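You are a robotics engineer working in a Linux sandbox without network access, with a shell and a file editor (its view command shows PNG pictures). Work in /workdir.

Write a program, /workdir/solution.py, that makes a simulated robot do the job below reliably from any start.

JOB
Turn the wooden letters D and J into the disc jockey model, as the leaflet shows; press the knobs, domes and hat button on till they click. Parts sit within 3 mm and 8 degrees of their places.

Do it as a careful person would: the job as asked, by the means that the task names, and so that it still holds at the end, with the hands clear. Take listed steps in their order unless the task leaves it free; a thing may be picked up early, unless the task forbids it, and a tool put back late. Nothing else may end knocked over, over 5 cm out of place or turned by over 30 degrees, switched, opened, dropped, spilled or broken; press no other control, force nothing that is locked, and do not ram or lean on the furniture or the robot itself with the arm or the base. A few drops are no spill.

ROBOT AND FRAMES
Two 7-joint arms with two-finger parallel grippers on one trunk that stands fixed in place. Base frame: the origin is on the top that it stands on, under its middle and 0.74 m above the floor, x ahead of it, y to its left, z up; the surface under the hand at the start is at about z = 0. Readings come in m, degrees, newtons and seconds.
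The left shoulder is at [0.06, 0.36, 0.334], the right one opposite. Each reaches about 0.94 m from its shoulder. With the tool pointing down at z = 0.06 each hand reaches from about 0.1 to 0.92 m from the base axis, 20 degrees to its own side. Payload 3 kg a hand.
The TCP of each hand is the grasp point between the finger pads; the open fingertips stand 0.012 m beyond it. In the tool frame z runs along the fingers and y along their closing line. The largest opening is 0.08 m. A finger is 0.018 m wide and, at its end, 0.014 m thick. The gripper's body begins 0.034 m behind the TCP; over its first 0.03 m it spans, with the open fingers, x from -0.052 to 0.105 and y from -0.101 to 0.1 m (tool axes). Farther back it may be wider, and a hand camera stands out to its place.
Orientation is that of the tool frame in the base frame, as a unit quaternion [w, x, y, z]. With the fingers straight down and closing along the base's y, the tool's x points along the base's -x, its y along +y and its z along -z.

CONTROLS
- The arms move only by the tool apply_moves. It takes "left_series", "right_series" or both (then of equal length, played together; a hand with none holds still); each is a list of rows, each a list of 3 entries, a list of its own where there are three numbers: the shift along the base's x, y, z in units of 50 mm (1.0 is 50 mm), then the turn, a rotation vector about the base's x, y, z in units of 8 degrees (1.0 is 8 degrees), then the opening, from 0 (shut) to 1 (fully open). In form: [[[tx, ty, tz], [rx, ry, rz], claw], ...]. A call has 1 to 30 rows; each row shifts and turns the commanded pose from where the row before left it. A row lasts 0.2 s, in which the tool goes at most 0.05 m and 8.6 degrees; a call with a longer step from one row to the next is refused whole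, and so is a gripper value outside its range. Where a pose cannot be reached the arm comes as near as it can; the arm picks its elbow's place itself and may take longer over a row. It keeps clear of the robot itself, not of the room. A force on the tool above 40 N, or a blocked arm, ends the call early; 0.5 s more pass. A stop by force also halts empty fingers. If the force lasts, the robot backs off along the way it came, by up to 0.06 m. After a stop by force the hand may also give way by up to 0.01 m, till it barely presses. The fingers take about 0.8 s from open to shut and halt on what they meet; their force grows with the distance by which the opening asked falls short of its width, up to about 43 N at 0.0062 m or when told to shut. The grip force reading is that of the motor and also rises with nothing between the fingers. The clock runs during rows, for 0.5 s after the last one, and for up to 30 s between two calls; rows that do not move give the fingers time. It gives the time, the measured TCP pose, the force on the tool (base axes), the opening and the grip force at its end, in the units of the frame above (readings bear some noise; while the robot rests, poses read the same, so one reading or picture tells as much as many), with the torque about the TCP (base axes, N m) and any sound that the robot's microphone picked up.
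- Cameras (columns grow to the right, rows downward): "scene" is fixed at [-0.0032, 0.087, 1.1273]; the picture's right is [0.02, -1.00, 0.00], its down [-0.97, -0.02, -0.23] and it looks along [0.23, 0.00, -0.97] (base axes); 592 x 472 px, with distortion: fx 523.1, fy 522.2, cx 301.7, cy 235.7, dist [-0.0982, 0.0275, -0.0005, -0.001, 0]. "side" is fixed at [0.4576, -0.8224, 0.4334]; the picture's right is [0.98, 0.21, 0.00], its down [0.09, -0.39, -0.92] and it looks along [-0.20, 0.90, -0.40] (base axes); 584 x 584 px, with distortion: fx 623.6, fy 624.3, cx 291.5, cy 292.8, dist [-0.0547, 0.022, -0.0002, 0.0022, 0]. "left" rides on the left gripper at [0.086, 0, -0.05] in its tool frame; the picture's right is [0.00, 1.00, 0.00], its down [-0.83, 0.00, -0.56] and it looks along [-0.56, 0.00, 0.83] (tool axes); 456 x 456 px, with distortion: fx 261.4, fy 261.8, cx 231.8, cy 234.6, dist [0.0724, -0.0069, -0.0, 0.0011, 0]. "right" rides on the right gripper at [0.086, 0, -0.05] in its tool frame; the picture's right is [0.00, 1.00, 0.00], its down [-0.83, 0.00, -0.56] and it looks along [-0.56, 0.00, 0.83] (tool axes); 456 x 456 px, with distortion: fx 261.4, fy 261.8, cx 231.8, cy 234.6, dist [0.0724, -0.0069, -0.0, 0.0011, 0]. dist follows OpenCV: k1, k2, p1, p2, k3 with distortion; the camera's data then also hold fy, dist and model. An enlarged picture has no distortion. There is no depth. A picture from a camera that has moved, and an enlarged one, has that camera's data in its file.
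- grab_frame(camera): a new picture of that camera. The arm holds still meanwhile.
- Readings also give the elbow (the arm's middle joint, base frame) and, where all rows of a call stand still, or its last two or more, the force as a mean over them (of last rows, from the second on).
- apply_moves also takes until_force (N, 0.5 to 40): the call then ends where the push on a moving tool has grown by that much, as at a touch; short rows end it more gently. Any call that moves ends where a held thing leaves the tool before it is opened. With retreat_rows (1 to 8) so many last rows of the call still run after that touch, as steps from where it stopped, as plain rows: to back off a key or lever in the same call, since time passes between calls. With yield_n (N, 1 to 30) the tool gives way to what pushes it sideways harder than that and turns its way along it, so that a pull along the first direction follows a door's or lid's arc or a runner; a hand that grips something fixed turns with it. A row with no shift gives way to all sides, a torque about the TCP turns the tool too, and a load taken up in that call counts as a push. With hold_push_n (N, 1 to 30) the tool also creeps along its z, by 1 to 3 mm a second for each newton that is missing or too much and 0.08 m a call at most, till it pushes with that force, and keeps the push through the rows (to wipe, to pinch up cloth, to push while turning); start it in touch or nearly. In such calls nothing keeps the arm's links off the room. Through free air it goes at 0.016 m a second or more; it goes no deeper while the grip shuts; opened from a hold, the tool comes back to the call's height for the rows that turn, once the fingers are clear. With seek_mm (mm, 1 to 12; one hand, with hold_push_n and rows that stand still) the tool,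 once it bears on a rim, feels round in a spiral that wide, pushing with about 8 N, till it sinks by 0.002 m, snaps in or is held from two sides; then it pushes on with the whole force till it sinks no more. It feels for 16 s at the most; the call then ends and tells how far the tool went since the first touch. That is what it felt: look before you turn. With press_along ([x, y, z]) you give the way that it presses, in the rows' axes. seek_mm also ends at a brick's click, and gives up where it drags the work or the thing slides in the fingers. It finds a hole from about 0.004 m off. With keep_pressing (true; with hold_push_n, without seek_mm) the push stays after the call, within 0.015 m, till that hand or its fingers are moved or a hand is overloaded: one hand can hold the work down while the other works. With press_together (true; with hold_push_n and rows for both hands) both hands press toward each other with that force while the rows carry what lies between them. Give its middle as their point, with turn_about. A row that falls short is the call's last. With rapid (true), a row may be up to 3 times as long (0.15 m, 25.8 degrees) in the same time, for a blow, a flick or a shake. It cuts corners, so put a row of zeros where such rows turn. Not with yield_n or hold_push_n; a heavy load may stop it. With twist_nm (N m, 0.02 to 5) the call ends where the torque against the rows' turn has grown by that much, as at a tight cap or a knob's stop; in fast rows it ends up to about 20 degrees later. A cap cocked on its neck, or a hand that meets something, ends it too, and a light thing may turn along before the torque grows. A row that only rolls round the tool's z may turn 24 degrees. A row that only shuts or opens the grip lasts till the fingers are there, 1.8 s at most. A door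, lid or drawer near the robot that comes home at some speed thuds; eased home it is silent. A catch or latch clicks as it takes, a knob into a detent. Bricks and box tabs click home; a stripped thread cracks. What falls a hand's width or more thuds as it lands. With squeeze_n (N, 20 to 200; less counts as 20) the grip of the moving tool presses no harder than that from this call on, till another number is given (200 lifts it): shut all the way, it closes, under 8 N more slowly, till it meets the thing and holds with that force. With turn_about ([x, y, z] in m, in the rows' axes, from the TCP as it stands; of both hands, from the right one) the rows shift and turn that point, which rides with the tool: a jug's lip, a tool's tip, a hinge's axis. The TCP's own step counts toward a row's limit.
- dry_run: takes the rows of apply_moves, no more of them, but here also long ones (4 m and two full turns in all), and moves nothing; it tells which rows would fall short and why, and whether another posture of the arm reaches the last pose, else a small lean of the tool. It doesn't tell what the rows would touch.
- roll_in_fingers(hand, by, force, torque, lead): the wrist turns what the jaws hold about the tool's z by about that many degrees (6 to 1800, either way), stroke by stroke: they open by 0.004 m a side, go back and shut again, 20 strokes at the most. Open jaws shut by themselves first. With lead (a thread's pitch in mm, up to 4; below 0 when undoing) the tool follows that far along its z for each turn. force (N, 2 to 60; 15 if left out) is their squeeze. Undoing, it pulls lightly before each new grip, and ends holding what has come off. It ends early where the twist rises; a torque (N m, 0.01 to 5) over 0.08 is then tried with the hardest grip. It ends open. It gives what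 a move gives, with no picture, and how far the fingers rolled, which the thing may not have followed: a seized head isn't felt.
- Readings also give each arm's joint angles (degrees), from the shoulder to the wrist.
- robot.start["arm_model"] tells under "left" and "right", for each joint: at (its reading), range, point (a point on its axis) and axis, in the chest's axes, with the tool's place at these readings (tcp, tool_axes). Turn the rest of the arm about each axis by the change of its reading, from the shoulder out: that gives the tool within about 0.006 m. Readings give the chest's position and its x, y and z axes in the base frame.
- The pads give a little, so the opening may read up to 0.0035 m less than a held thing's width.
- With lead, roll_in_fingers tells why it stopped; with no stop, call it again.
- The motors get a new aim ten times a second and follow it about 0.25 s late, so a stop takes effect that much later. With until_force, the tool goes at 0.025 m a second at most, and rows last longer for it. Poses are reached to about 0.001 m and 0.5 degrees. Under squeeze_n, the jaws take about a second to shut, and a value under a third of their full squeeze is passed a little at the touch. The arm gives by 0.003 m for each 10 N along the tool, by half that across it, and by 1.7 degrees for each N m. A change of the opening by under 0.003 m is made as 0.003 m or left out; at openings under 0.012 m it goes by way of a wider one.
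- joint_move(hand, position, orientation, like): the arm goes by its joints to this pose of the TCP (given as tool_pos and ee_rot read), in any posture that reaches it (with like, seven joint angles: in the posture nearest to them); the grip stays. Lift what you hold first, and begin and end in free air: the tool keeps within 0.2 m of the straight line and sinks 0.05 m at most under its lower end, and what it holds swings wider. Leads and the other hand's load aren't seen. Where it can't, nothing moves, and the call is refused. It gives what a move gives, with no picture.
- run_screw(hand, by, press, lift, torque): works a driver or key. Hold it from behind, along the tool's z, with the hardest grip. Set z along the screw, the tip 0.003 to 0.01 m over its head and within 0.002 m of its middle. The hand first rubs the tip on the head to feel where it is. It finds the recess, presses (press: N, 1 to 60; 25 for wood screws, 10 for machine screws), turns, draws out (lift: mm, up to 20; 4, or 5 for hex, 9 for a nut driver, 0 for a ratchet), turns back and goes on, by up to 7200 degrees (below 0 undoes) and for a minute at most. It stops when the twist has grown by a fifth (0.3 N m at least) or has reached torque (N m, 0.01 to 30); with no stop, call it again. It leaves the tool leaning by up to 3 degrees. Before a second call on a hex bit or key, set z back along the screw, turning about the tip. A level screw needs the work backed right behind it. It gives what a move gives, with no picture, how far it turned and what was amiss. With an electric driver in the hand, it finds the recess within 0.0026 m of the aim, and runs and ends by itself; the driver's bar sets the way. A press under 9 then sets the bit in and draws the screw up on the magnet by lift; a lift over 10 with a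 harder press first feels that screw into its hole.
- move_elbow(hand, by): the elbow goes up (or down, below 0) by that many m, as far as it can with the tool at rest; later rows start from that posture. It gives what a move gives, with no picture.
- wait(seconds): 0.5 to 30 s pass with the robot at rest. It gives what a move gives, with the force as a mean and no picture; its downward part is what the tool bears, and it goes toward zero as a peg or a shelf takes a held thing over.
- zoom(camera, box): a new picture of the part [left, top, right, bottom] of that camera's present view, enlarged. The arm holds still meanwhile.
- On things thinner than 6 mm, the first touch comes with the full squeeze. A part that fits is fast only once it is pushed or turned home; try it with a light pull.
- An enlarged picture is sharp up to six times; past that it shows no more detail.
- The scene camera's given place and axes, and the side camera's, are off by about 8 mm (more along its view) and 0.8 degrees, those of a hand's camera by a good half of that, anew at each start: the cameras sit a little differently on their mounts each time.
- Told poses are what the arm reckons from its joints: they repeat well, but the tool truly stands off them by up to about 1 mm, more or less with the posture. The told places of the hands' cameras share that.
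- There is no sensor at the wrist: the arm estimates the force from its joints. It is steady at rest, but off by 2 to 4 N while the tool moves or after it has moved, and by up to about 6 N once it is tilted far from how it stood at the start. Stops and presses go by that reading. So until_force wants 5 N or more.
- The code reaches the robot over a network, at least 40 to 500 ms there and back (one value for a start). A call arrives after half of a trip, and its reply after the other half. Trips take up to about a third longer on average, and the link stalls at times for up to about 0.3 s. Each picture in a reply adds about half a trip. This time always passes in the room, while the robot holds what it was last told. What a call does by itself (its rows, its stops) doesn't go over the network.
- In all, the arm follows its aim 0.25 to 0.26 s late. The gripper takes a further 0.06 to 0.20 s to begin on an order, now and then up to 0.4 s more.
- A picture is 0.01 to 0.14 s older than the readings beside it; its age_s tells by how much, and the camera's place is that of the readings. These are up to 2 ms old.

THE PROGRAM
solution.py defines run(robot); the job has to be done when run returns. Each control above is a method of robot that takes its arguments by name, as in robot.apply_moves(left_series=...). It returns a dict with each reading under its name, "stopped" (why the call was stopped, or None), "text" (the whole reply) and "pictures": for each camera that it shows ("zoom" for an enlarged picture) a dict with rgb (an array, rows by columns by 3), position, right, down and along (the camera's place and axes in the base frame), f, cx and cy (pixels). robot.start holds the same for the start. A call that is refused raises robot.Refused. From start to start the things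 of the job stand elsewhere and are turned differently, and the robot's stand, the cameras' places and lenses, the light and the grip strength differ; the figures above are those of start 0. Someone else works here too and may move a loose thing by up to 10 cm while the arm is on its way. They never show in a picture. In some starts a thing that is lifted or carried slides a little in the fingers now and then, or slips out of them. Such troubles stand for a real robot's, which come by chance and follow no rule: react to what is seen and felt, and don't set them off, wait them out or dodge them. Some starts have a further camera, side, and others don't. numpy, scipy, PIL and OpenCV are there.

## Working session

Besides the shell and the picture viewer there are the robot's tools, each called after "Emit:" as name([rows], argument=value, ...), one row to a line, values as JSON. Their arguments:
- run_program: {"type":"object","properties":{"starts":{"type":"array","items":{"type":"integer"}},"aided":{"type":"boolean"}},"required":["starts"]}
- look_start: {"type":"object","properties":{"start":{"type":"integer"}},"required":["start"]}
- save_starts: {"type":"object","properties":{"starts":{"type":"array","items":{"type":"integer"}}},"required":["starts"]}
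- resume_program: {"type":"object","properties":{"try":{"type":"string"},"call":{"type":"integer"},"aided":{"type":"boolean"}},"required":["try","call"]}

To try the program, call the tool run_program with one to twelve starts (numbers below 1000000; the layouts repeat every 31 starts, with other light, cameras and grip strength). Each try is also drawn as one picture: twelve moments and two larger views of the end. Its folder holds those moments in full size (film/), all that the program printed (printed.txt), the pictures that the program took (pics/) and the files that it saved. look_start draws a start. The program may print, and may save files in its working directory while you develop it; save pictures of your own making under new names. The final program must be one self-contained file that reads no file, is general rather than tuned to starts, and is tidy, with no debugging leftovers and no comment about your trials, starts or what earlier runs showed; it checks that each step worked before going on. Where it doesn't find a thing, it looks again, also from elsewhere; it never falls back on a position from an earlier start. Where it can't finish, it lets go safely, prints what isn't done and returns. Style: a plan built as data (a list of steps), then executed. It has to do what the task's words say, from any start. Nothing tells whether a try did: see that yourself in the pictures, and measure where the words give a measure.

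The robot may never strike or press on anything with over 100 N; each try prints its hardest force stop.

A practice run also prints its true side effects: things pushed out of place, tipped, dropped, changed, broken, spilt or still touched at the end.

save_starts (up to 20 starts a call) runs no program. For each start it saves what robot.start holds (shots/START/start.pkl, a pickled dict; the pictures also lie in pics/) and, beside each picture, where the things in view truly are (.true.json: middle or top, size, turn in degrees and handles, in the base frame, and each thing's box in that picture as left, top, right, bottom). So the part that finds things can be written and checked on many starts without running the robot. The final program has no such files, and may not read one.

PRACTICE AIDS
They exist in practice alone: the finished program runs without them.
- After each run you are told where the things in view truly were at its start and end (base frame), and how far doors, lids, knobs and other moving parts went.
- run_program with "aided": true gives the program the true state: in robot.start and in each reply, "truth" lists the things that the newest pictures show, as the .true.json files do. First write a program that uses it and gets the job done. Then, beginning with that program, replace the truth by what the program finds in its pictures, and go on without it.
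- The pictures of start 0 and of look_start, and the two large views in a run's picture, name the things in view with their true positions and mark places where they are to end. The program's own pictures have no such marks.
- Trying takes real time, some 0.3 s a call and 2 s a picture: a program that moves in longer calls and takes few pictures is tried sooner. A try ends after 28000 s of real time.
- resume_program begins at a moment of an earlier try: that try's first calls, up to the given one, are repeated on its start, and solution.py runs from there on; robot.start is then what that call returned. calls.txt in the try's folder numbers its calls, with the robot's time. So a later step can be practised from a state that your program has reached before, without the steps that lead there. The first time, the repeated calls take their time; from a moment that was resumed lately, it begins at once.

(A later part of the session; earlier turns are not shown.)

```bash
cd /workdir; cat src/10_geometry.py src/15_colours.py src/20_shapes.py src/25_kit.py
```

```text
import itertools
from dataclasses import dataclass, field
from functools import cached_property

import cv2
import numpy as np
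from scipy import ndimage
from scipy.spatial import ConvexHull, cKDTree
from scipy.spatial.transform import Rotation

MM = 0.001
DEG = np.pi / 180
UP = np.array([0.0, 0.0, 1.0])


# ----------------------------------------------------------------------------
# Frames
# ----------------------------------------------------------------------------

def frame(rot=None, pos=None):
    """A 4 x 4 pose (or a stack of them) from a rotation and a position."""
    rot = np.eye(3) if rot is None else np.asarray(rot, float)
    pos = np.zeros(3) if pos is None else np.asarray(pos, float)
    out = np.zeros(np.broadcast_shapes(rot.shape[:-2], pos.shape[:-1]) + (4, 4))
    out[..., :3, :3], out[..., :3, 3], out[..., 3, 3] = rot, pos, 1
    return out


def turn(axis, angle):
    """Rotation matrices about the x (0), y (1) or z (2) axis."""
    angle = np.asarray(angle, float)
    i, j = (axis + 1) % 3, (axis + 2) % 3
    out = np.zeros(angle.shape + (3, 3))
    out[..., axis, axis] = 1
    out[..., i, i] = out[..., j, j] = np.cos(angle)
    out[..., j, i] = np.sin(angle)
    out[..., i, j] = -out[..., j, i]
    return out


def inverse(pose):
    rot = np.swapaxes(pose[..., :3, :3], -1, -2)
    return frame(rot, -(rot @ pose[..., :3, 3:])[..., 0])


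def carry(pose, points):
    """Points taken through a pose, or through each of a stack of poses."""
    points = np.asarray(points, float)
    if points.ndim == 1:
        return pose[..., :3, :3] @ points + pose[..., :3, 3]
    return points @ np.swapaxes(pose[..., :3, :3], -1, -2) + pose[..., None, :3, 3]


def shifted(pose, by):
    return frame(pos=by) @ pose


def rot_of(vector):
    return Rotation.from_rotvec(vector).as_matrix()


def vector_of(rot):
    return Rotation.from_matrix(rot).as_rotvec()


def norm(v):
    return np.linalg.norm(v, axis=-1)


def unit(v):
    v = np.asarray(v, float)
    return v / np.maximum(norm(v), 1e-12)[..., None]


def angle_between(a, b):
    return np.arccos(np.clip(np.sum(unit(a) * unit(b), -1), -1, 1))


def rot_onto(a, b):
    """The least rotation that takes direction a to direction b."""
    axis = np.cross(unit(a), unit(b))
    if norm(axis) < 1e-9:
        axis = np.cross(a, [0.6, 0.8, 0.0] if abs(unit(a)[2]) > 0.5 else UP)
    return rot_of(unit(axis) * angle_between(a, b))


def gap(a, b):
    """Distance and angle between two poses."""
    cosine = (np.sum(a[..., :3, :3] * b[..., :3, :3], (-1, -2)) - 1) / 2
    return norm(a[..., :3, 3] - b[..., :3, 3]), np.arccos(np.clip(cosine, -1, 1))


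def between(a, b, share):
    rot = rot_of(vector_of(b[:3, :3] @ a[:3, :3].T) * share) @ a[:3, :3]
    return frame(rot, a[:3, 3] + share * (b[:3, 3] - a[:3, 3]))


def box_distance(points, low, high):
    """Signed distance from points to a box that lies along the axes."""
    out = np.maximum(low - points, points - high)
    return norm(np.maximum(out, 0)) + np.minimum(out.max(-1), 0)


COLOURS = {
    'yellow': (48, 7, 0.85, 0.25), 'green': (120, 25, 0.62, 0.25), 'blue': (224, 14, 0.72, 0.25),
    'purple': (272, 18, 0.6, 0.28), 'teal': (182, 16, 0.7, 0.3), 'red': (358, 8, 0.8, 0.2),
    'orange': (20, 6, 0.78, 0.25), 'pink': (335, 13, 0.48, 0.18), 'wood': (31, 7, 0.56, 0.15),
    'white': (30, 400, 0.05, 0.14), 'black': (30, 400, 0.1, 0.4), 'grey': (30, 400, 0.1, 0.3), 'hole': (30, 400, .5, 3)}
COLOUR_INDEX = {name: i for i, name in enumerate(COLOURS)}


def likeness(rgb, colour):
    hsv = cv2.cvtColor(np.asarray(rgb, np.float32).reshape(1, -1, 3), cv2.COLOR_RGB2HSV).reshape(rgb.shape)
    hue, hue_spread, sat, sat_spread = np.moveaxis(np.array(list(COLOURS.values()))[colour], -1, 0)
    out = np.exp(-0.5 * ((((hsv[..., 0] - hue + 180) % 360 - 180) / hue_spread) ** 2 + ((hsv[..., 1] - sat) / sat_spread) ** 2))
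    return out * np.where(colour == COLOUR_INDEX['black'], 1 / (1 + (hsv[..., 2] / 80) ** 4), 1)

# ----------------------------------------------------------------------------
# Shapes: unions of convex pieces, given in millimetres
# ----------------------------------------------------------------------------

CREASE = 36 * DEG


def block(x, y, z):
    return np.array(list(itertools.product(x, y, z)), float)


def slab(width, depth, z):
    return block((-width / 2, width / 2), (-depth / 2, depth / 2), z)


def prism(outline, depth):
    """An outline in x and z, drawn out along y."""
    return np.array([(x, y, z) for x, z in outline for y in (-depth / 2, depth / 2)], float)


def band(outer, inner, depth):
    """The prisms between two lines that run side by side."""
    return [prism([outer[i], outer[i + 1], inner[i + 1], inner[i]], depth) for i in range(len(outer) - 1)]


def arc(centre, radii, degrees):
    angles = np.asarray(degrees) * DEG
    return list(np.c_[np.cos(angles), np.sin(angles)] * radii + centre)


def lathe(profile, sides=32):
    """A profile of (radius, z) turned about z."""
    return np.vstack([turn(2, np.arange(sides) * 2 * np.pi / sides) @ [r, 0, z] for r, z in profile])


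def peg(radius, z, height, bevel):
    return lathe([(radius, z), (radius, z + height - bevel), (radius - bevel, z + height)], 20)


def tenon(width, depth, z, height, bevel):
    return np.vstack([slab(width, depth, (z, z + height - bevel)),
                      slab(width - 2 * bevel, depth - 2 * bevel, (z + height,))])


def patch(radius, z, layer=1):
    """A round mark on a level face: above it, or below it for a negative layer."""
    return lathe([(radius, z), (radius, z + 0.03 * layer)], 24)


def upright(points, y):
    """Level marks stood up on the face at y, so that their y becomes z."""
    return np.c_[points[:, 0], y + np.sign(y) * points[:, 2], points[:, 1]]


def limb(path, radius):
    """A bent rod with mitred joints."""
    path = np.asarray(path, float)
    ways = unit(np.diff(path, axis=0))
    ring = lathe([(radius, 0)], 20) @ rot_onto(UP, ways[0]).T + path[0]
    pieces = []
    for i, way in enumerate(ways):
        normal = unit(way + ways[min(i + 1, len(ways) - 1)])
        end = ring + ((path[i + 1] - ring) @ normal / (way @ normal))[:, None] * way
        pieces.append(np.vstack([ring, end]))
        ring = end
    return pieces


def ball(centre, radius):
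    return lathe(arc((0, 0), radius, np.linspace(-78, 78, 8)), 16) + centre


class Shape:
    """Convex pieces, each of one colour, with what it takes to trace rays, list edges and test for contact."""

    def __init__(self, pieces):
        planes, edges, corners, triangles = [], [], [], []
        for index, (_, points) in enumerate(pieces):
            hull = ConvexHull(points * MM)
            normals = hull.equations[:, :3]
            face = np.argmax(normals @ normals.T > 1 - 1e-9, 1)
            planes.append(hull.equations[np.unique(face)])
            offset = sum(map(len, corners))
            for i, (simplex, neighbours) in enumerate(zip(hull.simplices, hull.neighbors)):
                edges += [(*(np.delete(simplex, k) + offset), index, *normals[i], *normals[j])
                          for k, j in enumerate(neighbours) if i < j and face[i] != face[j]]
            corners.append(points * MM)
            triangles.append(np.c_[hull.simplices + offset, np.full(len(normals), index), normals])
        self.colours = np.array([COLOUR_INDEX[colour] for colour, _ in pieces])
        self.planes = np.vstack(planes).astype(np.float32)
        self.starts = np.cumsum([0] + [len(p) for p in planes[:-1]])
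        self.plane_piece = np.repeat(np.arange(len(planes)), [len(p) for p in planes])
        self.corners = np.vstack(corners)
        self.triangles = np.vstack(triangles)
        self.low, self.high = self.corners.min(0), self.corners.max(0)
        self.centre = (self.low + self.high) / 2
        self.radius = norm(self.corners - self.centre).max()
        self.edge_ends, self.edge_normals, self.sharp = self.outer_edges(np.array(edges))

    def outer_edges(self, edges):
        """The edges on the outside, with the normals on their two sides and whether they show as a line."""
        ends, piece, normals = edges[:, :2].astype(int), edges[:, 2].astype(int), edges[:, 3:].reshape(-1, 2, 3)
        middles = self.corners[ends].mean(1)
        cosine = np.sum(normals[:, 0] * normals[:, 1], 1)[:, None, None]
        probes = middles[:, None] + 0.15 * MM * unit(cosine * normals - normals[:, ::-1]) + 0.01 * MM * normals
        heights = probes @ self.planes[:, :3].T + self.planes[:, 3]
        depths = np.maximum.reduceat(heights, self.starts, -1)
        buried, cover = depths.min(-1) < 0, depths.argmin(-1)
        goes_on = (self.plane_piece == cover[..., None]) & (normals @ self.planes[:, :3].T > -0.99)
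        normals = np.where(buried[..., None], self.planes[np.where(goes_on, heights, -1).argmax(-1), :3], normals)
        colours = self.colours[np.where(buried, cover, piece[:, None])]
        cosine = np.sum(normals[:, 0] * normals[:, 1], 1)
        sharp = (cosine < np.cos(CREASE)) | (colours[:, 0] != colours[:, 1])
        outside = np.nonzero(~buried.all(1) & (sharp | (cosine < 0.9999)))[0]
        twins = cKDTree(middles[outside]).query_pairs(0.1 * MM, output_type='ndarray')
        outside = np.delete(outside, twins[:, 1])
        return ends[outside], normals[outside], sharp[outside]

    @cached_property
    def cloud(self):
        return self.surface(np.clip(self.radius / 14, 2 * MM, 12 * MM))[0]

    def depth(self, points):
        """How far points lie outside the shape (less than the true distance off its corners; below 0 inside)."""
        heights = np.asarray(points, np.float32) @ self.planes[:, :3].T + self.planes[:, 3]
        return np.maximum.reduceat(heights, self.starts, -1).min(-1)

    def trace(self, origins, rays):
        """Where rays first meet the shape: the multiple of the ray (infinite on a miss) and the plane."""
        normals = self.planes[:, :3].T
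        slope = rays.astype(np.float32) @ normals
        slope[slope == 0] = 1e-12
        crossing = -(np.asarray(origins, np.float32) @ normals + self.planes[:, 3]) / slope
        inward = np.where(slope < 0, crossing, -np.inf)
        enter = np.maximum.reduceat(inward, self.starts, 1)
        leave = np.minimum.reduceat(np.where(slope > 0, crossing, np.inf), self.starts, 1)
        enter[(enter > leave) | (leave < 0)] = np.inf
        piece = enter.argmin(1)
        return enter.min(1), np.where(self.plane_piece == piece[:, None], inward, -np.inf).argmax(1)

    def surface(self, step):
        """Points about a step apart on the outside, corners and sharp edges first, with normals and colours."""
        rng = np.random.default_rng(0)
        a, b, c = self.corners[self.triangles[:, :3].astype(int)].transpose(1, 0, 2)
        area = norm(np.cross(b - a, c - a)) / 2
        rim = norm(b - a) + norm(c - a) + norm(c - b)
        owner = np.repeat(np.arange(len(a)), (area * 6 / step ** 2 + rim * 2 / step).astype(int) + 3)
        weights = rng.dirichlet((1, 1, 1), len(owner))
        weights[::2] *= 1 - np.eye(3)[rng.integers(3, size=len(weights[::2]))]
        first = np.searchsorted(owner, np.arange(len(a)))
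        for k in range(3):
            weights[first + k] = np.eye(3)[k]
        weights /= weights.sum(1, keepdims=True)
        order = np.argsort((weights > 0).sum(1), kind='stable')
        points = np.einsum('nk,knj->nj', weights, np.array([a, b, c])[:, owner])[order]
        normals, piece = self.triangles[owner[order], 4:], self.triangles[owner[order], 3].astype(int)
        outside = np.concatenate([self.depth(p) for p in np.array_split(points + 2e-4 * normals, 8)]) > 1e-4
        points, normals, piece = points[outside], normals[outside], piece[outside]
        keep = np.unique(np.round((points - self.centre) / step), axis=0, return_index=True)[1]
        return points[keep], normals[keep], self.colours[piece[keep]]


# ----------------------------------------------------------------------------
# The kit. A part's frame lies in the mouth of its socket, with z up and -y to the front.
# ----------------------------------------------------------------------------

ROUND = 24
X, Y, Z = np.eye(3)
STAGE_TOP = 18


@dataclass(eq=False)
class Kind:
    """A sort of thing: its look, how many turns about z leave it the same, and where fingers can pinch it."""
    pieces: list
    turns: int = 1
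    pinches: list = ()  # (closing axis, width, places), in millimetres

    @cached_property
    def shape(self):
        return Shape(self.pieces)

    @property
    def colour(self):
        return COLOUR_INDEX[self.pieces[0][0]]

    @property
    def symmetries(self):
        return frame(turn(2, np.arange(self.turns) * 2 * np.pi / self.turns))


@dataclass(eq=False)
class Body:
    kind: Kind
    pose: np.ndarray

    @property
    def shape(self):
        return self.kind.shape

    @property
    def centre(self):
        return carry(self.pose, self.shape.centre)

    @property
    def cloud(self):
        return carry(self.pose, self.shape.cloud)

    def moved(self, by):
        return Body(self.kind, by @ self.pose)


def painted(colour, *pieces):
    return [(colour, piece) for piece in pieces]


def both_sides(piece, by=(0, 0, 0)):
    return [(piece + by) * [side, 1, 1] for side in (1, -1)]


def round_socket(radius):
    return painted('hole', patch(radius + 1.1, 0, -1))


def slot(width, depth):
    return painted('hole', slab(width + 2.2, depth + 2.2, (-0.03, 0)))


def round_rod(start, end, share):
    """Pinches all round a rod of 10 mm."""
    start, end = np.array(start, float), np.array(end, float)
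    ring = turn(2, np.arange(6) * 30 * DEG) @ X @ rot_onto(UP, end - start).T
    return [(axis, 10, [start + share * (end - start)]) for axis in ring]


def cone(radius, z, rim, dot):
    return [(colour, upright(patch(r, 0, layer) + (0, z, 0), -20))
            for colour, r, layer in (('grey', radius, 1), ('black', radius - rim, 2), ('grey', dot, 3))]


def letter_j():
    bend = np.linspace(180, 270, 7)
    outer = [(-23, 27)] + arc((-9, 14), 14, bend) + arc((9, 14), 14, bend + 90) + [(23, 45)]
    inner = [(-11, 27)] + arc((-6, 18), 5, bend) + arc((6, 18), 5, bend + 90) + [(11, 45)]
    return band(outer, inner, 20) + [block((-14, 23), (-10, 10), (45, 54))]


def letter_d():
    bend = np.linspace(0, 180, 17)
    outer, inner = arc((0, 8.8), (26, 25.9), bend), arc((0, 10), (14.1, 15.1), bend)
    return band(outer, inner, 20) + [prism([(-26, 0), (26, 0), outer[0], inner[0], inner[-1], outer[-1]], 20)]


def headband():
    outer = [(34, -42)] + arc((0, -25.7), (34, 34.3), np.linspace(0, 77, 9))
    inner = [(28.5, -42)] + arc((0, -25.7), (28.5, 28.7), np.linspace(0, 75, 9))
    cup = lathe([(11, 28.5), (13, 30.5), (13, 37.5), (10, 40.5)], 24)[:, ::-1] - 50 * Z
    return [half for piece in band(outer, inner, 12) + [cup] for half in both_sides(piece)]


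def toy_arm(path):
    return (painted('green', slab(16, 18, (0, 13))) + painted('wood', *limb(path, 5), ball(path[-1], 6))
            + slot(7, 7))


REACHING_PATH = [(-3.4, -11.2, 6), (-14, -26, 6), (-15.2, -48, 6)]
RAISED_PATH = [(10.9, 0, 7), (22.8, 0, 9.7), (24.9, 0, 12.4), (24, 0, 38)]

STAGE = Kind(painted('wood', slab(250, 160, (0, STAGE_TOP)), *both_sides(peg(3, STAGE_TOP, 10, 1.2), (43, -37, 0)),
                     *(tenon(18, 8, STAGE_TOP, 11, 1.2) + (x, 30, 0) for x in (-96, 0, 96))))
LEG = Kind(painted('white', lathe([(12, 0), (12, 39)])) + painted('wood', peg(3, 39, 21.5, 1.2)) + round_socket(3),
           ROUND, [(X, 24, [(0, 0, z) for z in (30, 20, 10)])])
DESK = Kind(painted('yellow', slab(136, 54, (0, 9.7))) + painted('wood', tenon(8, 18, 9.7, 7.2, 1.2))
            + painted('hole', *both_sides(patch(3.25, 9.7), 43 * X), *both_sides(patch(4.2, 0, -1), 43 * X)),
            2, [(Y, 54, [(x, 0, 5) for x in (0, 20, 45)]), (Z, 10, [(58, 0, 5), (20, 18, 5), (20, -18, 5)])])
RECORD = Kind(painted('black', lathe([(21, 0), (21, 9)], 48)) + painted('yellow', patch(8.1, 9))
              + painted('black', patch(4.5, 9, 2)), ROUND, [(X, 42, [(0, 0, 4.5)]), (Z, 9, [(14, 0, 4.5)])])
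MIXER = Kind(painted('purple', slab(28, 48, (0, 14)))
             + painted('wood', *(peg(2.5, 14, 7, 1) + y * Y for y in (-13, 13))) + slot(8, 18),
             2, [(Y, 48, [(0, 0, 7)]), (X, 28, [(0, 0, 7), (0, 14, 7)])])
KNOB = Kind(painted('orange', lathe([(7, 0), (7, 13.5), (5.5, 15)])) + round_socket(2.5),
            ROUND, [(X, 14, [(0, 0, 9), (0, 0, 5)])])
TROUSERS = Kind(painted('blue', slab(38, 24, (0, 46))) + painted('wood', tenon(18, 8, 46, 10, 1.2)) + slot(18, 8)
                + painted('white', *(shoe for y in (-12, 12) for shoe in both_sides(upright(np.vstack(
                    [patch(3, 0) + (x, 4, 0) for x in (4.5, 15)]), y)))),
                2, [(X, 38, [(0, 0, z) for z in (36, 23, 10)]),
                    (Y, 24, [(x, 0, z) for x in (0, 10) for z in (36, 23, 10)])])
SHIRT = Kind(painted('green', prism([(19, 0), (36, 17), (36, 24), (-36, 24), (-36, 17), (-19, 0)], 24),
                     slab(35, 24, (24, 39)))
             + painted('wood', tenon(14, 8, 39, 9, 1.1), *both_sides(tenon(7, 7, 24, 10, 1.1), 27 * X)) + slot(18, 8),
             2, [(Y, 24, [(0, 0, 30), (0, 0, 19), (0, 0, 8), (22, 0, 16)]), (X, 72, [(0, 0, 20.5)])])
REACHING_ARM = Kind(toy_arm(REACHING_PATH), 1, [(X, 16, [(0, 1, 7)]), (Z, 13, [(0, 1, 6.5)])]
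                    + round_rod(*REACHING_PATH[:2], 0.45) + round_rod(*REACHING_PATH[1:], 0.45))
RAISED_ARM = Kind(toy_arm(RAISED_PATH), 1, [(Y, 18, [(0, 0, 7), (3, 0, 7)]), (Z, 13, [(-2, 0, 6.5)])]
                  + round_rod(*RAISED_PATH[2:], 0.5))
HEAD = Kind(painted('orange', *letter_j()) + painted('wood', tenon(14, 8, 54, 7, 1.2)) + slot(14, 8), 1,
            [(Y, 20, [(0, 0, 49), (16, 0, 47), (17, 0, 30), (0, 0, 7), (-16, 0, 17)]), (X, 46, [(0, 0, 20)])])
HAT = Kind(painted('red', *letter_d()) + painted('wood', tenon(7, 7, 34, 9, 1), peg(2.5, 43, 7, 1)) + slot(14, 8), 2,
           [(Y, 20, [(0, 0, 29), (18, 0, 16), (0, 0, 5)]), (X, 52, [(0, 0, 5)])])
HEADPHONES = Kind(painted('teal', slab(18, 16, (0, 8.7)), *headband()) + painted('hole', slab(7.6, 7.6, (-0.03, 8.73))),
                  2, [(Y, 16, [(0, 0, 4.5)]), (Y, 12, [(22, 0, -3.5), (31, 0, -26)]), (X, 5.5, [(31.2, 0, -27)]),
                      (unit(X + Z), 6, [(22, 0, -3.5)]), (X, 12, [(34.5, 0, -50)]), (Y, 26, [(34, 0, -50)])])
BUTTON = Kind(painted('white', lathe([(7.5, 0), (7.5, 11.5), (6, 13)])) + round_socket(2.5),
              ROUND, [(X, 15, [(0, 0, 7)])])
SPEAKER = Kind(painted('black', slab(44, 40, (0, 62))) + painted('wood', peg(3, 62, 8, 1.2)) + slot(18, 8)
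               + cone(16.1, 21, 2.3, 4.9) + cone(7.8, 47, 1.1, 2.4),
               1, [(axis, width, [(0, 0, z) for z in (50, 31, 12)]) for axis, width in ((X, 44), (Y, 40))])
DOME = Kind(painted('pink', lathe([(12, 0), (12, 13.4), (10.8, 18.5), (9, 21.2), (6.1, 24)]))
            + round_socket(3), ROUND, [(X, 24, [(0, 0, 8)])])

FINGER = Kind(painted('black', block((-8.8, 8.8), (0, 9.5), (-5.8, 9.5)))
              + painted('white', block((-8.8, 8.8), (9.5, 14.4), (-5.8, 9.5)), np.vstack(
                  [block((-8.4, 8.4), (8.2, 15.8), (-5.8,)), block((-12.2, 12.2), (20.5, 28.5), (-30,))])))
```

```bash
cd /workdir; cat src/30_arm.py src/35_space.py src/40_edges.py
```

```text
# ----------------------------------------------------------------------------
# Kinematics and the robot's own shape
# ----------------------------------------------------------------------------

UPPER_ARM, FOREARM, ELBOW_OFFSET, WRIST_OFFSET, TOOL_LENGTH = 0.316, 0.384, 0.0825, 0.088, 0.207
LINKS = [frame(turn(0, twist * DEG), turn(0, twist * DEG) @ [a, 0, d]) for a, d, twist in (
    (0, 0, 0), (0, 0, -90), (0, UPPER_ARM, 90), (ELBOW_OFFSET, 0, 90),
    (-ELBOW_OFFSET, FOREARM, -90), (0, 0, 90), (WRIST_OFFSET, 0, 90))]
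TOOL = frame(turn(2, np.pi), [0, 0, TOOL_LENGTH])
CAMERA_MOUNT = frame(turn(1, -34.23 * DEG) @ turn(2, 90 * DEG), [0.0863, 0, -0.0507])

# Balls (link, x, y, z, radius) that cover an arm; link 0 is its foot and link 8 the tool.
BALLS = np.array([
    (0, 0, 0, -0.29, 0.078), (0, -0.075, 0, -0.29, 0.08), (0, 0, 0, -0.21, 0.064),
    (1, 0, 0, -0.16, 0.06), (1, 0, -0.02, -0.1, 0.062), (1, 0, -0.04, -0.04, 0.062), (1, 0, -0.075, 0, 0.06),
    (2, 0, 0, 0.025, 0.06), (2, 0, 0, 0.075, 0.06), (2, 0, -0.06, 0.035, 0.06), (2, 0, -0.115, 0.01, 0.06),
    (2, 0, -0.17, 0, 0.06), (3, 0, 0, -0.1, 0.06), (3, 0.03, 0.015, -0.05, 0.06), (3, 0.08, 0.02, 0, 0.056),
    (3, 0.08, 0.062, 0, 0.056), (4, 0, 0, 0.02, 0.056), (4, 0, 0, 0.062, 0.056), (4, -0.05, 0.045, 0.02, 0.06),
    (4, -0.082, 0.095, 0, 0.06), (5, 0, 0, -0.225, 0.06), (5, 0, 0.03, -0.185, 0.052), (5, 0, 0.07, -0.14, 0.037),
    (5, 0, 0.085, -0.1, 0.035), (5, 0, 0.09, -0.055, 0.038), (5, 0, 0.08, 0, 0.053), (5, 0, 0.035, 0, 0.053),
    (6, 0, 0, 0.005, 0.053), (6, 0.045, 0.01, 0, 0.05), (6, 0.088, 0.04, 0, 0.05), (6, 0.088, -0.01, 0, 0.05),
    (8, 0, 0, -0.13, 0.05), (8, 0.058, 0, -0.122, 0.032), (8, 0, -0.058, -0.122, 0.032)]
    + [(8, 0, y, -0.08, 0.035) for y in (-0.075, -0.038, 0, 0.038, 0.075)]
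    + [(8, 0, y, -0.052, 0.026) for y in (-0.084, -0.056, -0.028, 0, 0.028, 0.056, 0.084)]
    + [(8, 0.093, 0, -0.06, 0.022), (8, 0.05, 0, -0.078, 0.018)])
BALL_LINK, BALL_RADIUS = BALLS[:, 0].astype(int), BALLS[:, 4]
ON_HAND = (BALL_LINK == 8) & (BALLS[:, 3] > -0.1)
ON_SHOULDER = (BALL_LINK < 2) | ((BALL_LINK == 2) & (norm(BALLS[:, 1:4]) < 0.1))
SELF_PAIRS = np.nonzero(((BALL_LINK[:, None] <= 2) & (BALL_LINK >= 5)) | ((BALL_LINK[:, None] <= 4) & (BALL_LINK == 8))
                        | ((BALL_LINK[:, None] == 5) & (BALLS[:, None, 3] < -0.09) & ON_HAND))


class Chain:
    """One seven-joint arm: poses from joint angles, and joint angles from poses."""

    def __init__(self, side, start):
        model = start['arm_model'][side]
        mirror = -1 if side == 'left' else 1
        self.signs = np.array([mirror, 1, mirror, -1, mirror, -1, mirror]) * DEG
        self.zero = np.array([0, 0, 0, 0, 0, np.pi, 0])
        ends = np.array([self.from_reading(end) for end in np.transpose(model['range'])])
        self.low, self.high = ends.min(0), ends.max(0)
        self.shoulder = np.array(start['chest position']) + model['point'][0]
        self.rest = np.array([0, -0.3, 0, -2.0, 0, 1.7, 0])

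    def from_reading(self, degrees):
        return np.asarray(degrees) * self.signs + self.zero

    def to_reading(self, q):
        return ((q - self.zero) / self.signs).tolist()

    def links(self, q):
        """Frames of the foot, the seven links and the tool, stacked on the third axis from the end."""
        q = np.asarray(q)
        out = [np.broadcast_to(frame(pos=self.shoulder), q.shape[:-1] + (4, 4))]
        for i, link in enumerate(LINKS):
            out.append(out[-1] @ link @ frame(turn(2, q[..., i])))
        return np.stack(out + [out[-1] @ TOOL], -3)

    def tool(self, q):
        return self.links(q)[..., 8, :, :]

    @staticmethod
    def balls(links):
        own = links[..., BALL_LINK, :3, :]
        return np.einsum('...ij,...j->...i', own[..., :3], BALLS[:, 1:4]) + own[..., 3]

    def margin(self, q):
        return np.minimum(q - self.low, self.high - q).min(-1)

    def awkwardness(self, q):
        """Small for a posture with the elbow up and every joint well inside its range."""
        room = np.minimum(q - self.low, self.high - q)
        weights = np.array([0.04, 0.05, 0.3, 0.02, 0.15, 0.03, 0.02])
        stretched = np.maximum(q[..., 3] + 0.9, 0)
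        return ((q - self.rest) ** 2 @ weights + 6 * np.sum(np.maximum(0.3 - room, 0) ** 2, -1)
                + 6 * stretched ** 2)

    def solve(self, poses, samples=48):
        """All postures for each pose, with the last joint sampled: (poses, postures, 7) and their validity."""
        q7 = np.linspace(self.low[6], self.high[6], samples + 2)[1:-1]
        flange = (poses @ inverse(TOOL))[:, None]
        rot6 = flange[..., :3, :3] @ turn(2, -q7) @ LINKS[6][:3, :3].T
        to_shoulder = self.shoulder - flange[..., :3, 3] + WRIST_OFFSET * rot6[..., 0]
        vx, vy, vz = np.einsum('...ji,...j->i...', rot6, to_shoulder)
        a, upper, fore = ELBOW_OFFSET, UPPER_ARM, FOREARM
        along, across = upper * fore - a * a, a * (upper + fore)
        bend = (norm(to_shoulder) ** 2 - 2 * a * a - upper ** 2 - fore ** 2) / (2 * np.hypot(along, across))
        q4 = -np.arctan2(across, along) - np.arccos(np.clip(bend, -1, 1))
        ux = a - a * np.cos(q4) - upper * np.sin(q4)
        swing = (a * np.sin(q4) - upper * np.cos(q4) - fore) / np.maximum(np.hypot(vx, vy), 1e-9)
        found = []
        for branch in (1, -1):
            q6 = (np.arctan2(vx, vy) + branch * np.arccos(np.clip(swing, -1, 1)) + 1) % (2 * np.pi) - 1
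            q5 = np.arctan2(vz * np.sign(ux), (np.cos(q6) * vx - np.sin(q6) * vy) * np.sign(ux))
            rot3 = rot6
            for link, angle in ((5, q6), (4, q5), (3, q4)):
                rot3 = rot3 @ turn(2, -angle) @ LINKS[link][:3, :3].T
            for flip in (1, -1):
                found.append(np.stack([
                    np.arctan2(flip * rot3[..., 1, 2], flip * rot3[..., 0, 2]),
                    flip * np.arccos(np.clip(rot3[..., 2, 2], -1, 1)),
                    np.arctan2(flip * rot3[..., 2, 1], -flip * rot3[..., 2, 0]),
                    q4, q5, q6, np.broadcast_to(q7, q4.shape)], -1))
        q = np.concatenate(found, 1)
        return q, np.tile((np.abs(bend) < 1) & (np.abs(swing) < 1), 4) & (self.margin(q) > 1.5 * DEG)

    def follow(self, q, pose):
        """The postures reached from q by the least joint motion to nearby poses, and whether they get there."""
        q = np.array(q)
        for _ in range(6):
            links = self.links(q)
            tool, axes = links[:, 8], links[:, 1:8, :3, 2]
            jacobian = np.concatenate([np.cross(axes, tool[:, None, :3, 3] - links[:, 1:8, :3, 3]), axes * 0.3], -1)
            miss = np.concatenate([pose[..., :3, 3] - tool[:, :3, 3],
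                                   0.3 * vector_of(pose[..., :3, :3] @ np.swapaxes(tool[:, :3, :3], 1, 2))], -1)
            square = np.swapaxes(jacobian, 1, 2) @ jacobian + 1e-5 * np.eye(6)
            q += np.clip((jacobian @ np.linalg.solve(square, miss[..., None]))[..., 0], -0.4, 0.4)
        return q, (norm(miss) < 1 * MM) & (self.margin(q) > 1 * DEG)


# ----------------------------------------------------------------------------
# Free space and routes through it
# ----------------------------------------------------------------------------

MAX_OPENING = 0.08
TRAVEL_HEIGHT = 0.095  # above any loose part, wherever it may have been put
# Boxes (low, high) in the tool frame; those of a finger count y from its pad outward.
HAND_BOXES = np.array([
    [(-0.02, -0.104, -0.055), (0.02, 0.104, -0.0335)], [(-0.032, -0.104, -0.105), (0.032, 0.104, -0.055)],
    [(0.074, -0.014, -0.08), (0.113, 0.014, -0.04)], [(0.03, -0.007, -0.095), (0.08, 0.007, -0.055)]])
FINGER_BOXES = np.array([
    [(-0.009, 0, -0.006), (0.009, 0.0145, 0.012)], [(-0.0098, 0, -0.02), (0.0098, 0.0215, -0.006)],
    [(-0.0105, 0, -0.034), (0.0105, 0.0265, -0.02)]])
CORNERS = np.array(list(itertools.product((0, 1), repeat=3)))


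def box_corners(boxes):
    return (boxes[:, :1] + CORNERS * (boxes[:, 1:] - boxes[:, :1])).reshape(-1, 3)


def box_cloud(low, high, step):
    """Points all over the faces of a box."""
    axes = [np.linspace(a, b, max(2, int((b - a) / step) + 2)) for a, b in zip(low, high)]
    points = np.stack(np.meshgrid(*axes, indexing='ij'), -1).reshape(-1, 3)
    return points[np.any((points == low) | (points == high), 1)]


def post_cloud(foot, top, radius):
    """Points round a nearly upright cylinder."""
    rings = np.linspace(foot, top, int(norm(np.subtract(top, foot)) / 0.012) + 2)
    return (rings[:, None] + turn(2, np.arange(24) * 15 * DEG) @ [radius, 0, 0]).reshape(-1, 3)


def finger_balls(opening):
    return np.array([(0, s * (opening / 2 + y), z, r) for s in (1, -1)
                     for y, z, r in ((0.007, 0.003, 0.013), (0.013, -0.02, 0.016))])


TRUNK = np.vstack([post_cloud((0, 0, 0), (0, 0, 0.08), 0.05), post_cloud((0, 0, 0.1), (-0.2, 0, 0.9), 0.024),
                   box_cloud((-0.1, -0.03, 0.08), (0.075, 0.03, 0.108), 0.01)])


def hand_distances(points, pose, opening):
    """The least distance from points to the fingers, and to the rest of the hand, exact up to a centimetre."""
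    x, y, z = pose[:3, :3].T.astype(np.float32) @ points.T - (pose[:3, 3] @ pose[:3, :3]).astype(np.float32)[:, None]
    y = np.abs(y)
    by_finger = (np.abs(x) < 0.02) & (z < 0.022) & (z > -0.044) & (y < opening / 2 + 0.036)
    by_hand = (z < -0.023) & (z > -0.115) & (x > -0.042) & (x < 0.123) & (y < 0.114)
    return [box_distance(np.c_[x[near], y[near] - inset, z[near]][:, None], boxes[:, 0], boxes[:, 1]).min(initial=0.01)
            for near, inset, boxes in ((by_finger, opening / 2, FINGER_BOXES), (by_hand, 0, HAND_BOXES))]


class Space:
    """What one arm has to keep clear of: bodies, loose points, the table, two walls and the other arm's balls."""

    def __init__(self, bodies, points, corner, other_balls):
        self.bodies, self.corner, self.other_balls = bodies, corner[:2], other_balls
        self.points = np.vstack([TRUNK, points] + [body.cloud for body in bodies]).astype(np.float32)
        self.tree = cKDTree(self.points)

    def bounds_gap(self, points):
        return np.minimum(points[..., 2], (self.corner - points[..., :2]).min(-1))

    def arm_gaps(self, chain, q, extra=None):
        """Gaps of the arm to the room and to itself; extra balls on the tool bring the hand into the count."""
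        links = chain.links(q)
        centres = chain.balls(links)
        i, j = SELF_PAIRS
        own = (norm(centres[:, i] - centres[:, j]) - BALL_RADIUS[i] - BALL_RADIUS[j]).min(-1)
        moving = ~ON_SHOULDER & (~ON_HAND | (extra is not None))
        balls, radii = centres[:, moving], BALL_RADIUS[moving]
        if extra is not None:
            riding = carry(links[:, 8], extra[:, :3])
            lower = BALL_LINK <= 4
            reach = norm(riding[:, :, None] - centres[:, None, lower]) - extra[:, 3:] - BALL_RADIUS[lower]
            own = np.minimum(own, reach.min((1, 2)))
            balls, radii = np.concatenate([balls, riding], 1), np.concatenate([radii, extra[:, 3]])
        other = self.other_balls
        square = (balls ** 2).sum(-1)[..., None] + (other[:, :3] ** 2).sum(-1) - 2 * balls @ other[:, :3].T
        near = np.minimum(self.tree.query(balls, distance_upper_bound=0.11)[0], self.bounds_gap(balls))
        near = np.minimum(near, (np.sqrt(np.maximum(square, 0)) - other[:, 3]).min(-1) - 0.01)
        return (near - radii).min(-1), own

    def hand_gaps(self, pose, opening):
        """The gaps of the fingers and of the hand's body to the surroundings, exact up to a centimetre."""
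        tips = box_corners(FINGER_BOXES) + Y * opening / 2
        tips, hand = carry(pose, np.vstack([tips, tips * [1, -1, 1]])), carry(pose, box_corners(HAND_BOXES))
        gaps = np.minimum([self.bounds_gap(tips).min(), self.bounds_gap(hand).min()],
                          hand_distances(self.points, pose, opening))
        for body in self.bodies:
            if body.shape.radius > 0.06:
                gaps[0] = min(gaps[0], body.shape.depth(carry(inverse(body.pose), tips)).min())
        return gaps


def travel_of(a, b):
    """Roughly how far, in metres, the arm's far end sweeps between two postures."""
    return np.abs(a - b) @ [0.6, 0.6, 0.45, 0.45, 0.25, 0.25, 0.12]


def find_route(chain, space, start, goal, extra, rng):
    """Postures to pass from start to goal, straight in the joints from each to the next, or None."""
    def lowest(q):
        hand = np.vstack([BALLS[ON_HAND, 1:], extra])
        return (carry(chain.tool(q), hand[:, :3])[..., 2] - hand[:, 3]).min(-1)

    ends = np.array([start, goal])
    end_places = chain.tool(ends)[:, :3, 3]
    end_gaps, end_own = space.arm_gaps(chain, ends, extra)
    end_gaps, least_own = np.minimum(end_gaps, 0.012) - 0.003, min(0.015, end_own.min() - 0.002)
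    least_height = min(TRAVEL_HEIGHT, lowest(ends).min()) - 0.01

    def free_share(a, b):
        q = np.linspace(a, b, int(travel_of(a, b) / 0.03) + 3)
        places = chain.tool(q)[:, :3, 3]
        need = np.minimum(0.03, (end_gaps + 0.15 * norm(places[:, None] - end_places)).min(1))
        room, own = space.arm_gaps(chain, q, extra)
        blocked = np.nonzero((room < need) | (own < least_own) | (lowest(q) < least_height))[0]
        return 1.0 if not len(blocked) else max(0, blocked[0] - 1) / len(q)

    def free(a, b):
        return free_share(a, b) == 1

    def raised():
        for height in (0.05, 0.1, 0.17, 0.25):
            lifted, fine = chain.follow(ends, shifted(chain.tool(ends), height * UP))
            middle = ends.mean(0, keepdims=True)
            middle, middle_fine = chain.follow(middle, shifted(chain.tool(middle), height * UP))
            for vias, usable in ((middle, middle_fine[0]), (lifted[:1], fine[0]), (lifted[1:], fine[1]),
                                 (lifted, fine.all())):
                path = [start, *vias, goal]
                if usable and all(free(a, b) for a, b in zip(path, path[1:])):
                    return path

    def grown():
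        trees = [[[start]], [[goal]]]
        for attempt in range(400):
            aim = ends[0] + rng.random() * (ends[1] - ends[0]) if attempt % 3 else chain.rest
            aim = np.clip(aim + rng.normal(0, 0.3 + attempt / 300, 7), chain.low + 0.05, chain.high - 0.05)
            tips = {}
            for side in (attempt % 2, 1 - attempt % 2):
                branch = min(trees[side], key=lambda b: travel_of(b[-1], aim))
                share = free_share(branch[-1], aim)
                if share == 0:
                    break
                aim = branch[-1] + share * (aim - branch[-1])
                tips[side] = branch + [aim]
                trees[side].append(tips[side])
                if len(tips) == 2 and share == 1:
                    return tips[0] + tips[1][-2::-1]

    path = [start, goal] if free(start, goal) else raised() or grown()
    if path is None:
        return None
    short, i = [start], 0
    while i < len(path) - 1:
        i = next((j for j in range(len(path) - 1, i + 1, -1) if free(path[i], path[j])), i + 1)
        short.append(path[i])
    return [q for a, b in zip(short, short[1:]) for q in gentle_legs(chain, a, b)]


def gentle_legs(chain, a, b):
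    """Splits a joint move until the tool neither swings wide of the straight line nor dips."""
    places = chain.tool(np.linspace(a, b, 11))[:, :3, 3]
    if (norm(places - np.linspace(places[0], places[-1], 11)).max() < 0.12
            and places[:, 2].min() > min(places[0, 2], places[-1, 2]) - 0.03):
        return [b]
    return gentle_legs(chain, a, (a + b) / 2) + gentle_legs(chain, (a + b) / 2, b)


# ----------------------------------------------------------------------------
# Pictures, and fitting shapes to their edges
# ----------------------------------------------------------------------------

class Camera:
    """What has been learnt of a camera: how it truly sits on its mount, how sure that is, and its colour cast."""

    def __init__(self):
        self.correction = np.eye(4)
        self.covariance = np.diag([6 * MM] * 3 + [0.6 * DEG] * 3) ** 2
        self.gain = np.ones(3, np.float32)


class View:
    """A picture without distortion, with the pose of its camera and the robot's bodies that may show in it."""

    def __init__(self, picture, camera, riders=(), balls=np.zeros((0, 4))):
        self.raw, self.camera, self.riders, self.balls = picture['rgb'], camera, list(riders), balls
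        self.size = np.array(self.raw.shape[1::-1])
        self.focal = np.array([picture['f'], picture.get('fy', picture['f'])])
        self.middle = np.array([picture['cx'], picture['cy']])
        u, _, vt = np.linalg.svd(np.transpose([picture['right'], picture['down'], picture['along']]))
        self.told = frame(u @ vt, picture['position'])
        self.blurs = {}

    @property
    def pose(self):
        return self.told @ self.camera.correction

    @property
    def tool(self):
        return self.told @ inverse(CAMERA_MOUNT)

    @property
    def rgb(self):
        return self.raw * self.camera.gain

    @property
    def eye(self):
        return self.pose[:3, 3]

    def project(self, points):
        """Pixels and depths of points."""
        local = (points - self.eye) @ self.pose[:3, :3]
        return local[..., :2] / np.maximum(local[..., 2:], 1e-3) * self.focal + self.middle, local[..., 2]

    def rays(self, pixels):
        """Rays through pixels, scaled to a depth of one."""
        flat = (pixels - self.middle) / self.focal
        return flat @ self.pose[:3, :2].T + self.pose[:3, 2]

    def holds(self, pixels, border=0):
        return np.all((pixels >= border) & (pixels <= self.size - 1 - border), -1)

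    def sample(self, pixels, blur=0.7):
        if blur not in self.blurs:
            self.blurs[blur] = cv2.GaussianBlur(self.rgb, (0, 0), blur)
        flat = np.asarray(pixels, np.float32).reshape(len(pixels), -1, 2)
        return cv2.remap(self.blurs[blur], flat, None, cv2.INTER_LINEAR,
                         borderMode=cv2.BORDER_REPLICATE).reshape(pixels.shape[:-1] + (3,))


def trace_body(body, eye, rays):
    """Depths at which rays from an eye meet a body, with the normals and colours there (-1 on a miss)."""
    shape = body.shape
    origin, local = (eye - body.pose[:3, 3]) @ body.pose[:3, :3], rays @ body.pose[:3, :3]
    to_centre = shape.centre - origin
    near = to_centre @ to_centre - (local @ to_centre) ** 2 / np.sum(local ** 2, 1) < shape.radius ** 2
    depth, normal, colour = np.full(len(rays), np.inf), np.zeros((len(rays), 3)), np.full(len(rays), -1)
    if near.any():
        depth[near], plane = shape.trace(origin, local[near])
        normal[near], colour[near] = shape.planes[plane, :3], shape.colours[shape.plane_piece[plane]]
    return depth, normal, np.where(np.isfinite(depth), colour, -1)


def nearest_depth(bodies, eye, rays):
    return np.min([np.full(len(rays), np.inf)] + [trace_body(body, eye, rays)[0] for body in bodies], 0)


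@dataclass
class Edges:
    """Samples of the edges that a shape shows in one view."""
    ends: np.ndarray      # the two corners that each lies between
    share: np.ndarray     # how far from the first to the second
    across: np.ndarray    # unit normal in the picture
    sides: np.ndarray     # colours behind and ahead along that normal, -1 for the background

    def points(self, shape):
        a, b = shape.corners[self.ends[:, 0]], shape.corners[self.ends[:, 1]]
        return a + self.share[:, None] * (b - a)

    @property
    def weight(self):
        """Borders of a colour count fully; creases, and wood against the wooden table, show less surely."""
        faint = (self.sides < 0) | (self.sides == COLOUR_INDEX['wood'])
        return np.where((self.sides[:, 0] == self.sides[:, 1]) | faint.all(1), 0.45, 1.0)

    def only(self, keep):
        return Edges(self.ends[keep], self.share[keep], self.across[keep], self.sides[keep])


def visible_edges(view, body, others, count):
    """Up to count samples of the outline, creases and colour borders that no other body hides."""
    shape, pose = body.shape, body.pose
    eye = carry(inverse(pose), view.eye)
    facing = np.einsum('ekj,ej->ek', shape.edge_normals, eye - shape.corners[shape.edge_ends[:, 0]]) > 0
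    ends = shape.edge_ends[(facing[:, 0] != facing[:, 1]) | (shape.sharp & facing[:, 0])]
    pixels = view.project(carry(pose, shape.corners))[0]
    run = pixels[ends[:, 1]] - pixels[ends[:, 0]]
    length = np.minimum(norm(run), 400)
    total = np.cumsum(length) + 1e-9
    marks = (np.arange(count) + 0.5) * max(total[-1] / count, 2.5)
    marks = marks[marks < total[-1]]
    which = np.searchsorted(total, marks)
    edges = Edges(ends[which], 1 - (total[which] - marks) / length[which], unit(run[which]) @ [[0, 1], [-1, 0]],
                  np.zeros((len(which), 2), int))
    pixels, depth = view.project(carry(pose, edges.points(shape)))
    inside = view.holds(pixels, 4) & (depth > 0.02)
    edges, pixels, depth = edges.only(inside), pixels[inside], depth[inside]
    beside = np.concatenate([pixels + side * 0.8 * edges.across for side in (-1, 1, 0)])
    met, normal, colour = (a.reshape(3, len(pixels), *a.shape[1:])
                           for a in trace_body(body, view.eye, view.rays(beside)))
    met = np.minimum(met, 9)
    stands_out = ((colour[0] != colour[1]) | (np.sum(normal[0] * normal[1], 1) < np.cos(CREASE))
                  | (np.abs(met[0] - met[1]) > 6 * MM))
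    edges.sides = colour[:2].T
    seen = stands_out & (met[2] > depth - 0.4 * MM) & (np.maximum(colour[0], colour[1]) >= 0)
    edges, pixels, depth = edges.only(seen), pixels[seen], depth[seen]
    beside = np.concatenate([pixels + side * 4 * edges.across for side in (-1, 1)])
    hidden = nearest_depth(list(others) + view.riders, view.eye, view.rays(beside)).reshape(2, -1).min(0)
    return edges.only(hidden > depth - 3 * MM)


def match_edges(view, edges, pixels, reach):
    """For each sample, how far along its normal the picture shows the edge, and how clearly (0 to 1)."""
    step = max(1, int(round(reach / 9)))
    half = int(np.ceil(reach / step)) + 3
    offsets = np.arange(-half, half + 1) * step
    line = pixels[:, None] + offsets[:, None] * edges.across[:, None]
    along = (edges.across @ [[0, -1], [1, 0]])[:, None] * (step + 0.5)
    rgb = sum(view.sample(line + k * along, 0.6 * step) for k in (-1, 0, 1)) / 3
    logs = np.log(rgb + 14)
    change = logs[:, 2:] - logs[:, :-2]
    brightness = change.mean(-1)
    contrast = np.hypot(brightness, 1.5 * norm(change - brightness[..., None]))
    behind, ahead = edges.sides[:, :1], edges.sides[:, 1:]
    like_behind, like_ahead = (likeness(rgb, np.where(a < 0, b, a)) for a, b in ((behind, ahead), (ahead, behind)))
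    like_behind, like_ahead = like_behind[:, :-4], like_ahead[:, 4:]
    fits = ((0.12 + np.where(behind < 0, 1 - 0.7 * like_behind, like_behind))
            * (0.12 + np.where(ahead < 0, 1 - 0.7 * like_ahead, like_ahead)))
    strength = contrast[:, 1:-1]
    peak = (strength >= contrast[:, :-2]) & (strength >= contrast[:, 2:])
    clarity = peak * strength ** 2 / (strength ** 2 + 0.07 ** 2) * np.minimum(1, 1.5 * np.sqrt(fits))
    best = np.argmax(clarity * np.sqrt(fits * strength) * np.exp(-(offsets[2:-2] / reach) ** 2), 1)
    rows = np.arange(len(pixels))
    window = rgb[rows[:, None], best[:, None] + np.arange(5)]
    level = np.einsum('nkc,nc->nk', window, window[:, 3] - window[:, 1])
    before, middle, after = (level[:, 2:] - level[:, :-2]).T
    nudge = np.clip((after - before) / np.maximum(2 * (2 * middle - before - after), 1e-6), -0.8, 0.8)
    return offsets[best + 2] + nudge * step, clarity[rows, best]


def motion_jacobian(view, points, across, pivot):
    """Pixels along the normals for each small shift and turn of points about a pivot."""
    local = (points - view.eye) @ view.pose[:3, :3]
    scaled = across * view.focal / local[..., 2:]
    by_shift = np.concatenate([scaled, -np.sum(scaled * local[..., :2], -1, keepdims=True) / local[..., 2:]], -1)
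    by_shift = by_shift @ view.pose[:3, :3].T
    return np.concatenate([by_shift, np.cross(points - pivot, by_shift)], -1)


def nudged(pose, motion, pivot):
    """A pose after a shift and a turn about a pivot."""
    rot = rot_of(motion[..., 3:])
    return frame(rot, pivot + motion[..., :3] - (rot @ pivot[..., None])[..., 0]) @ pose
```

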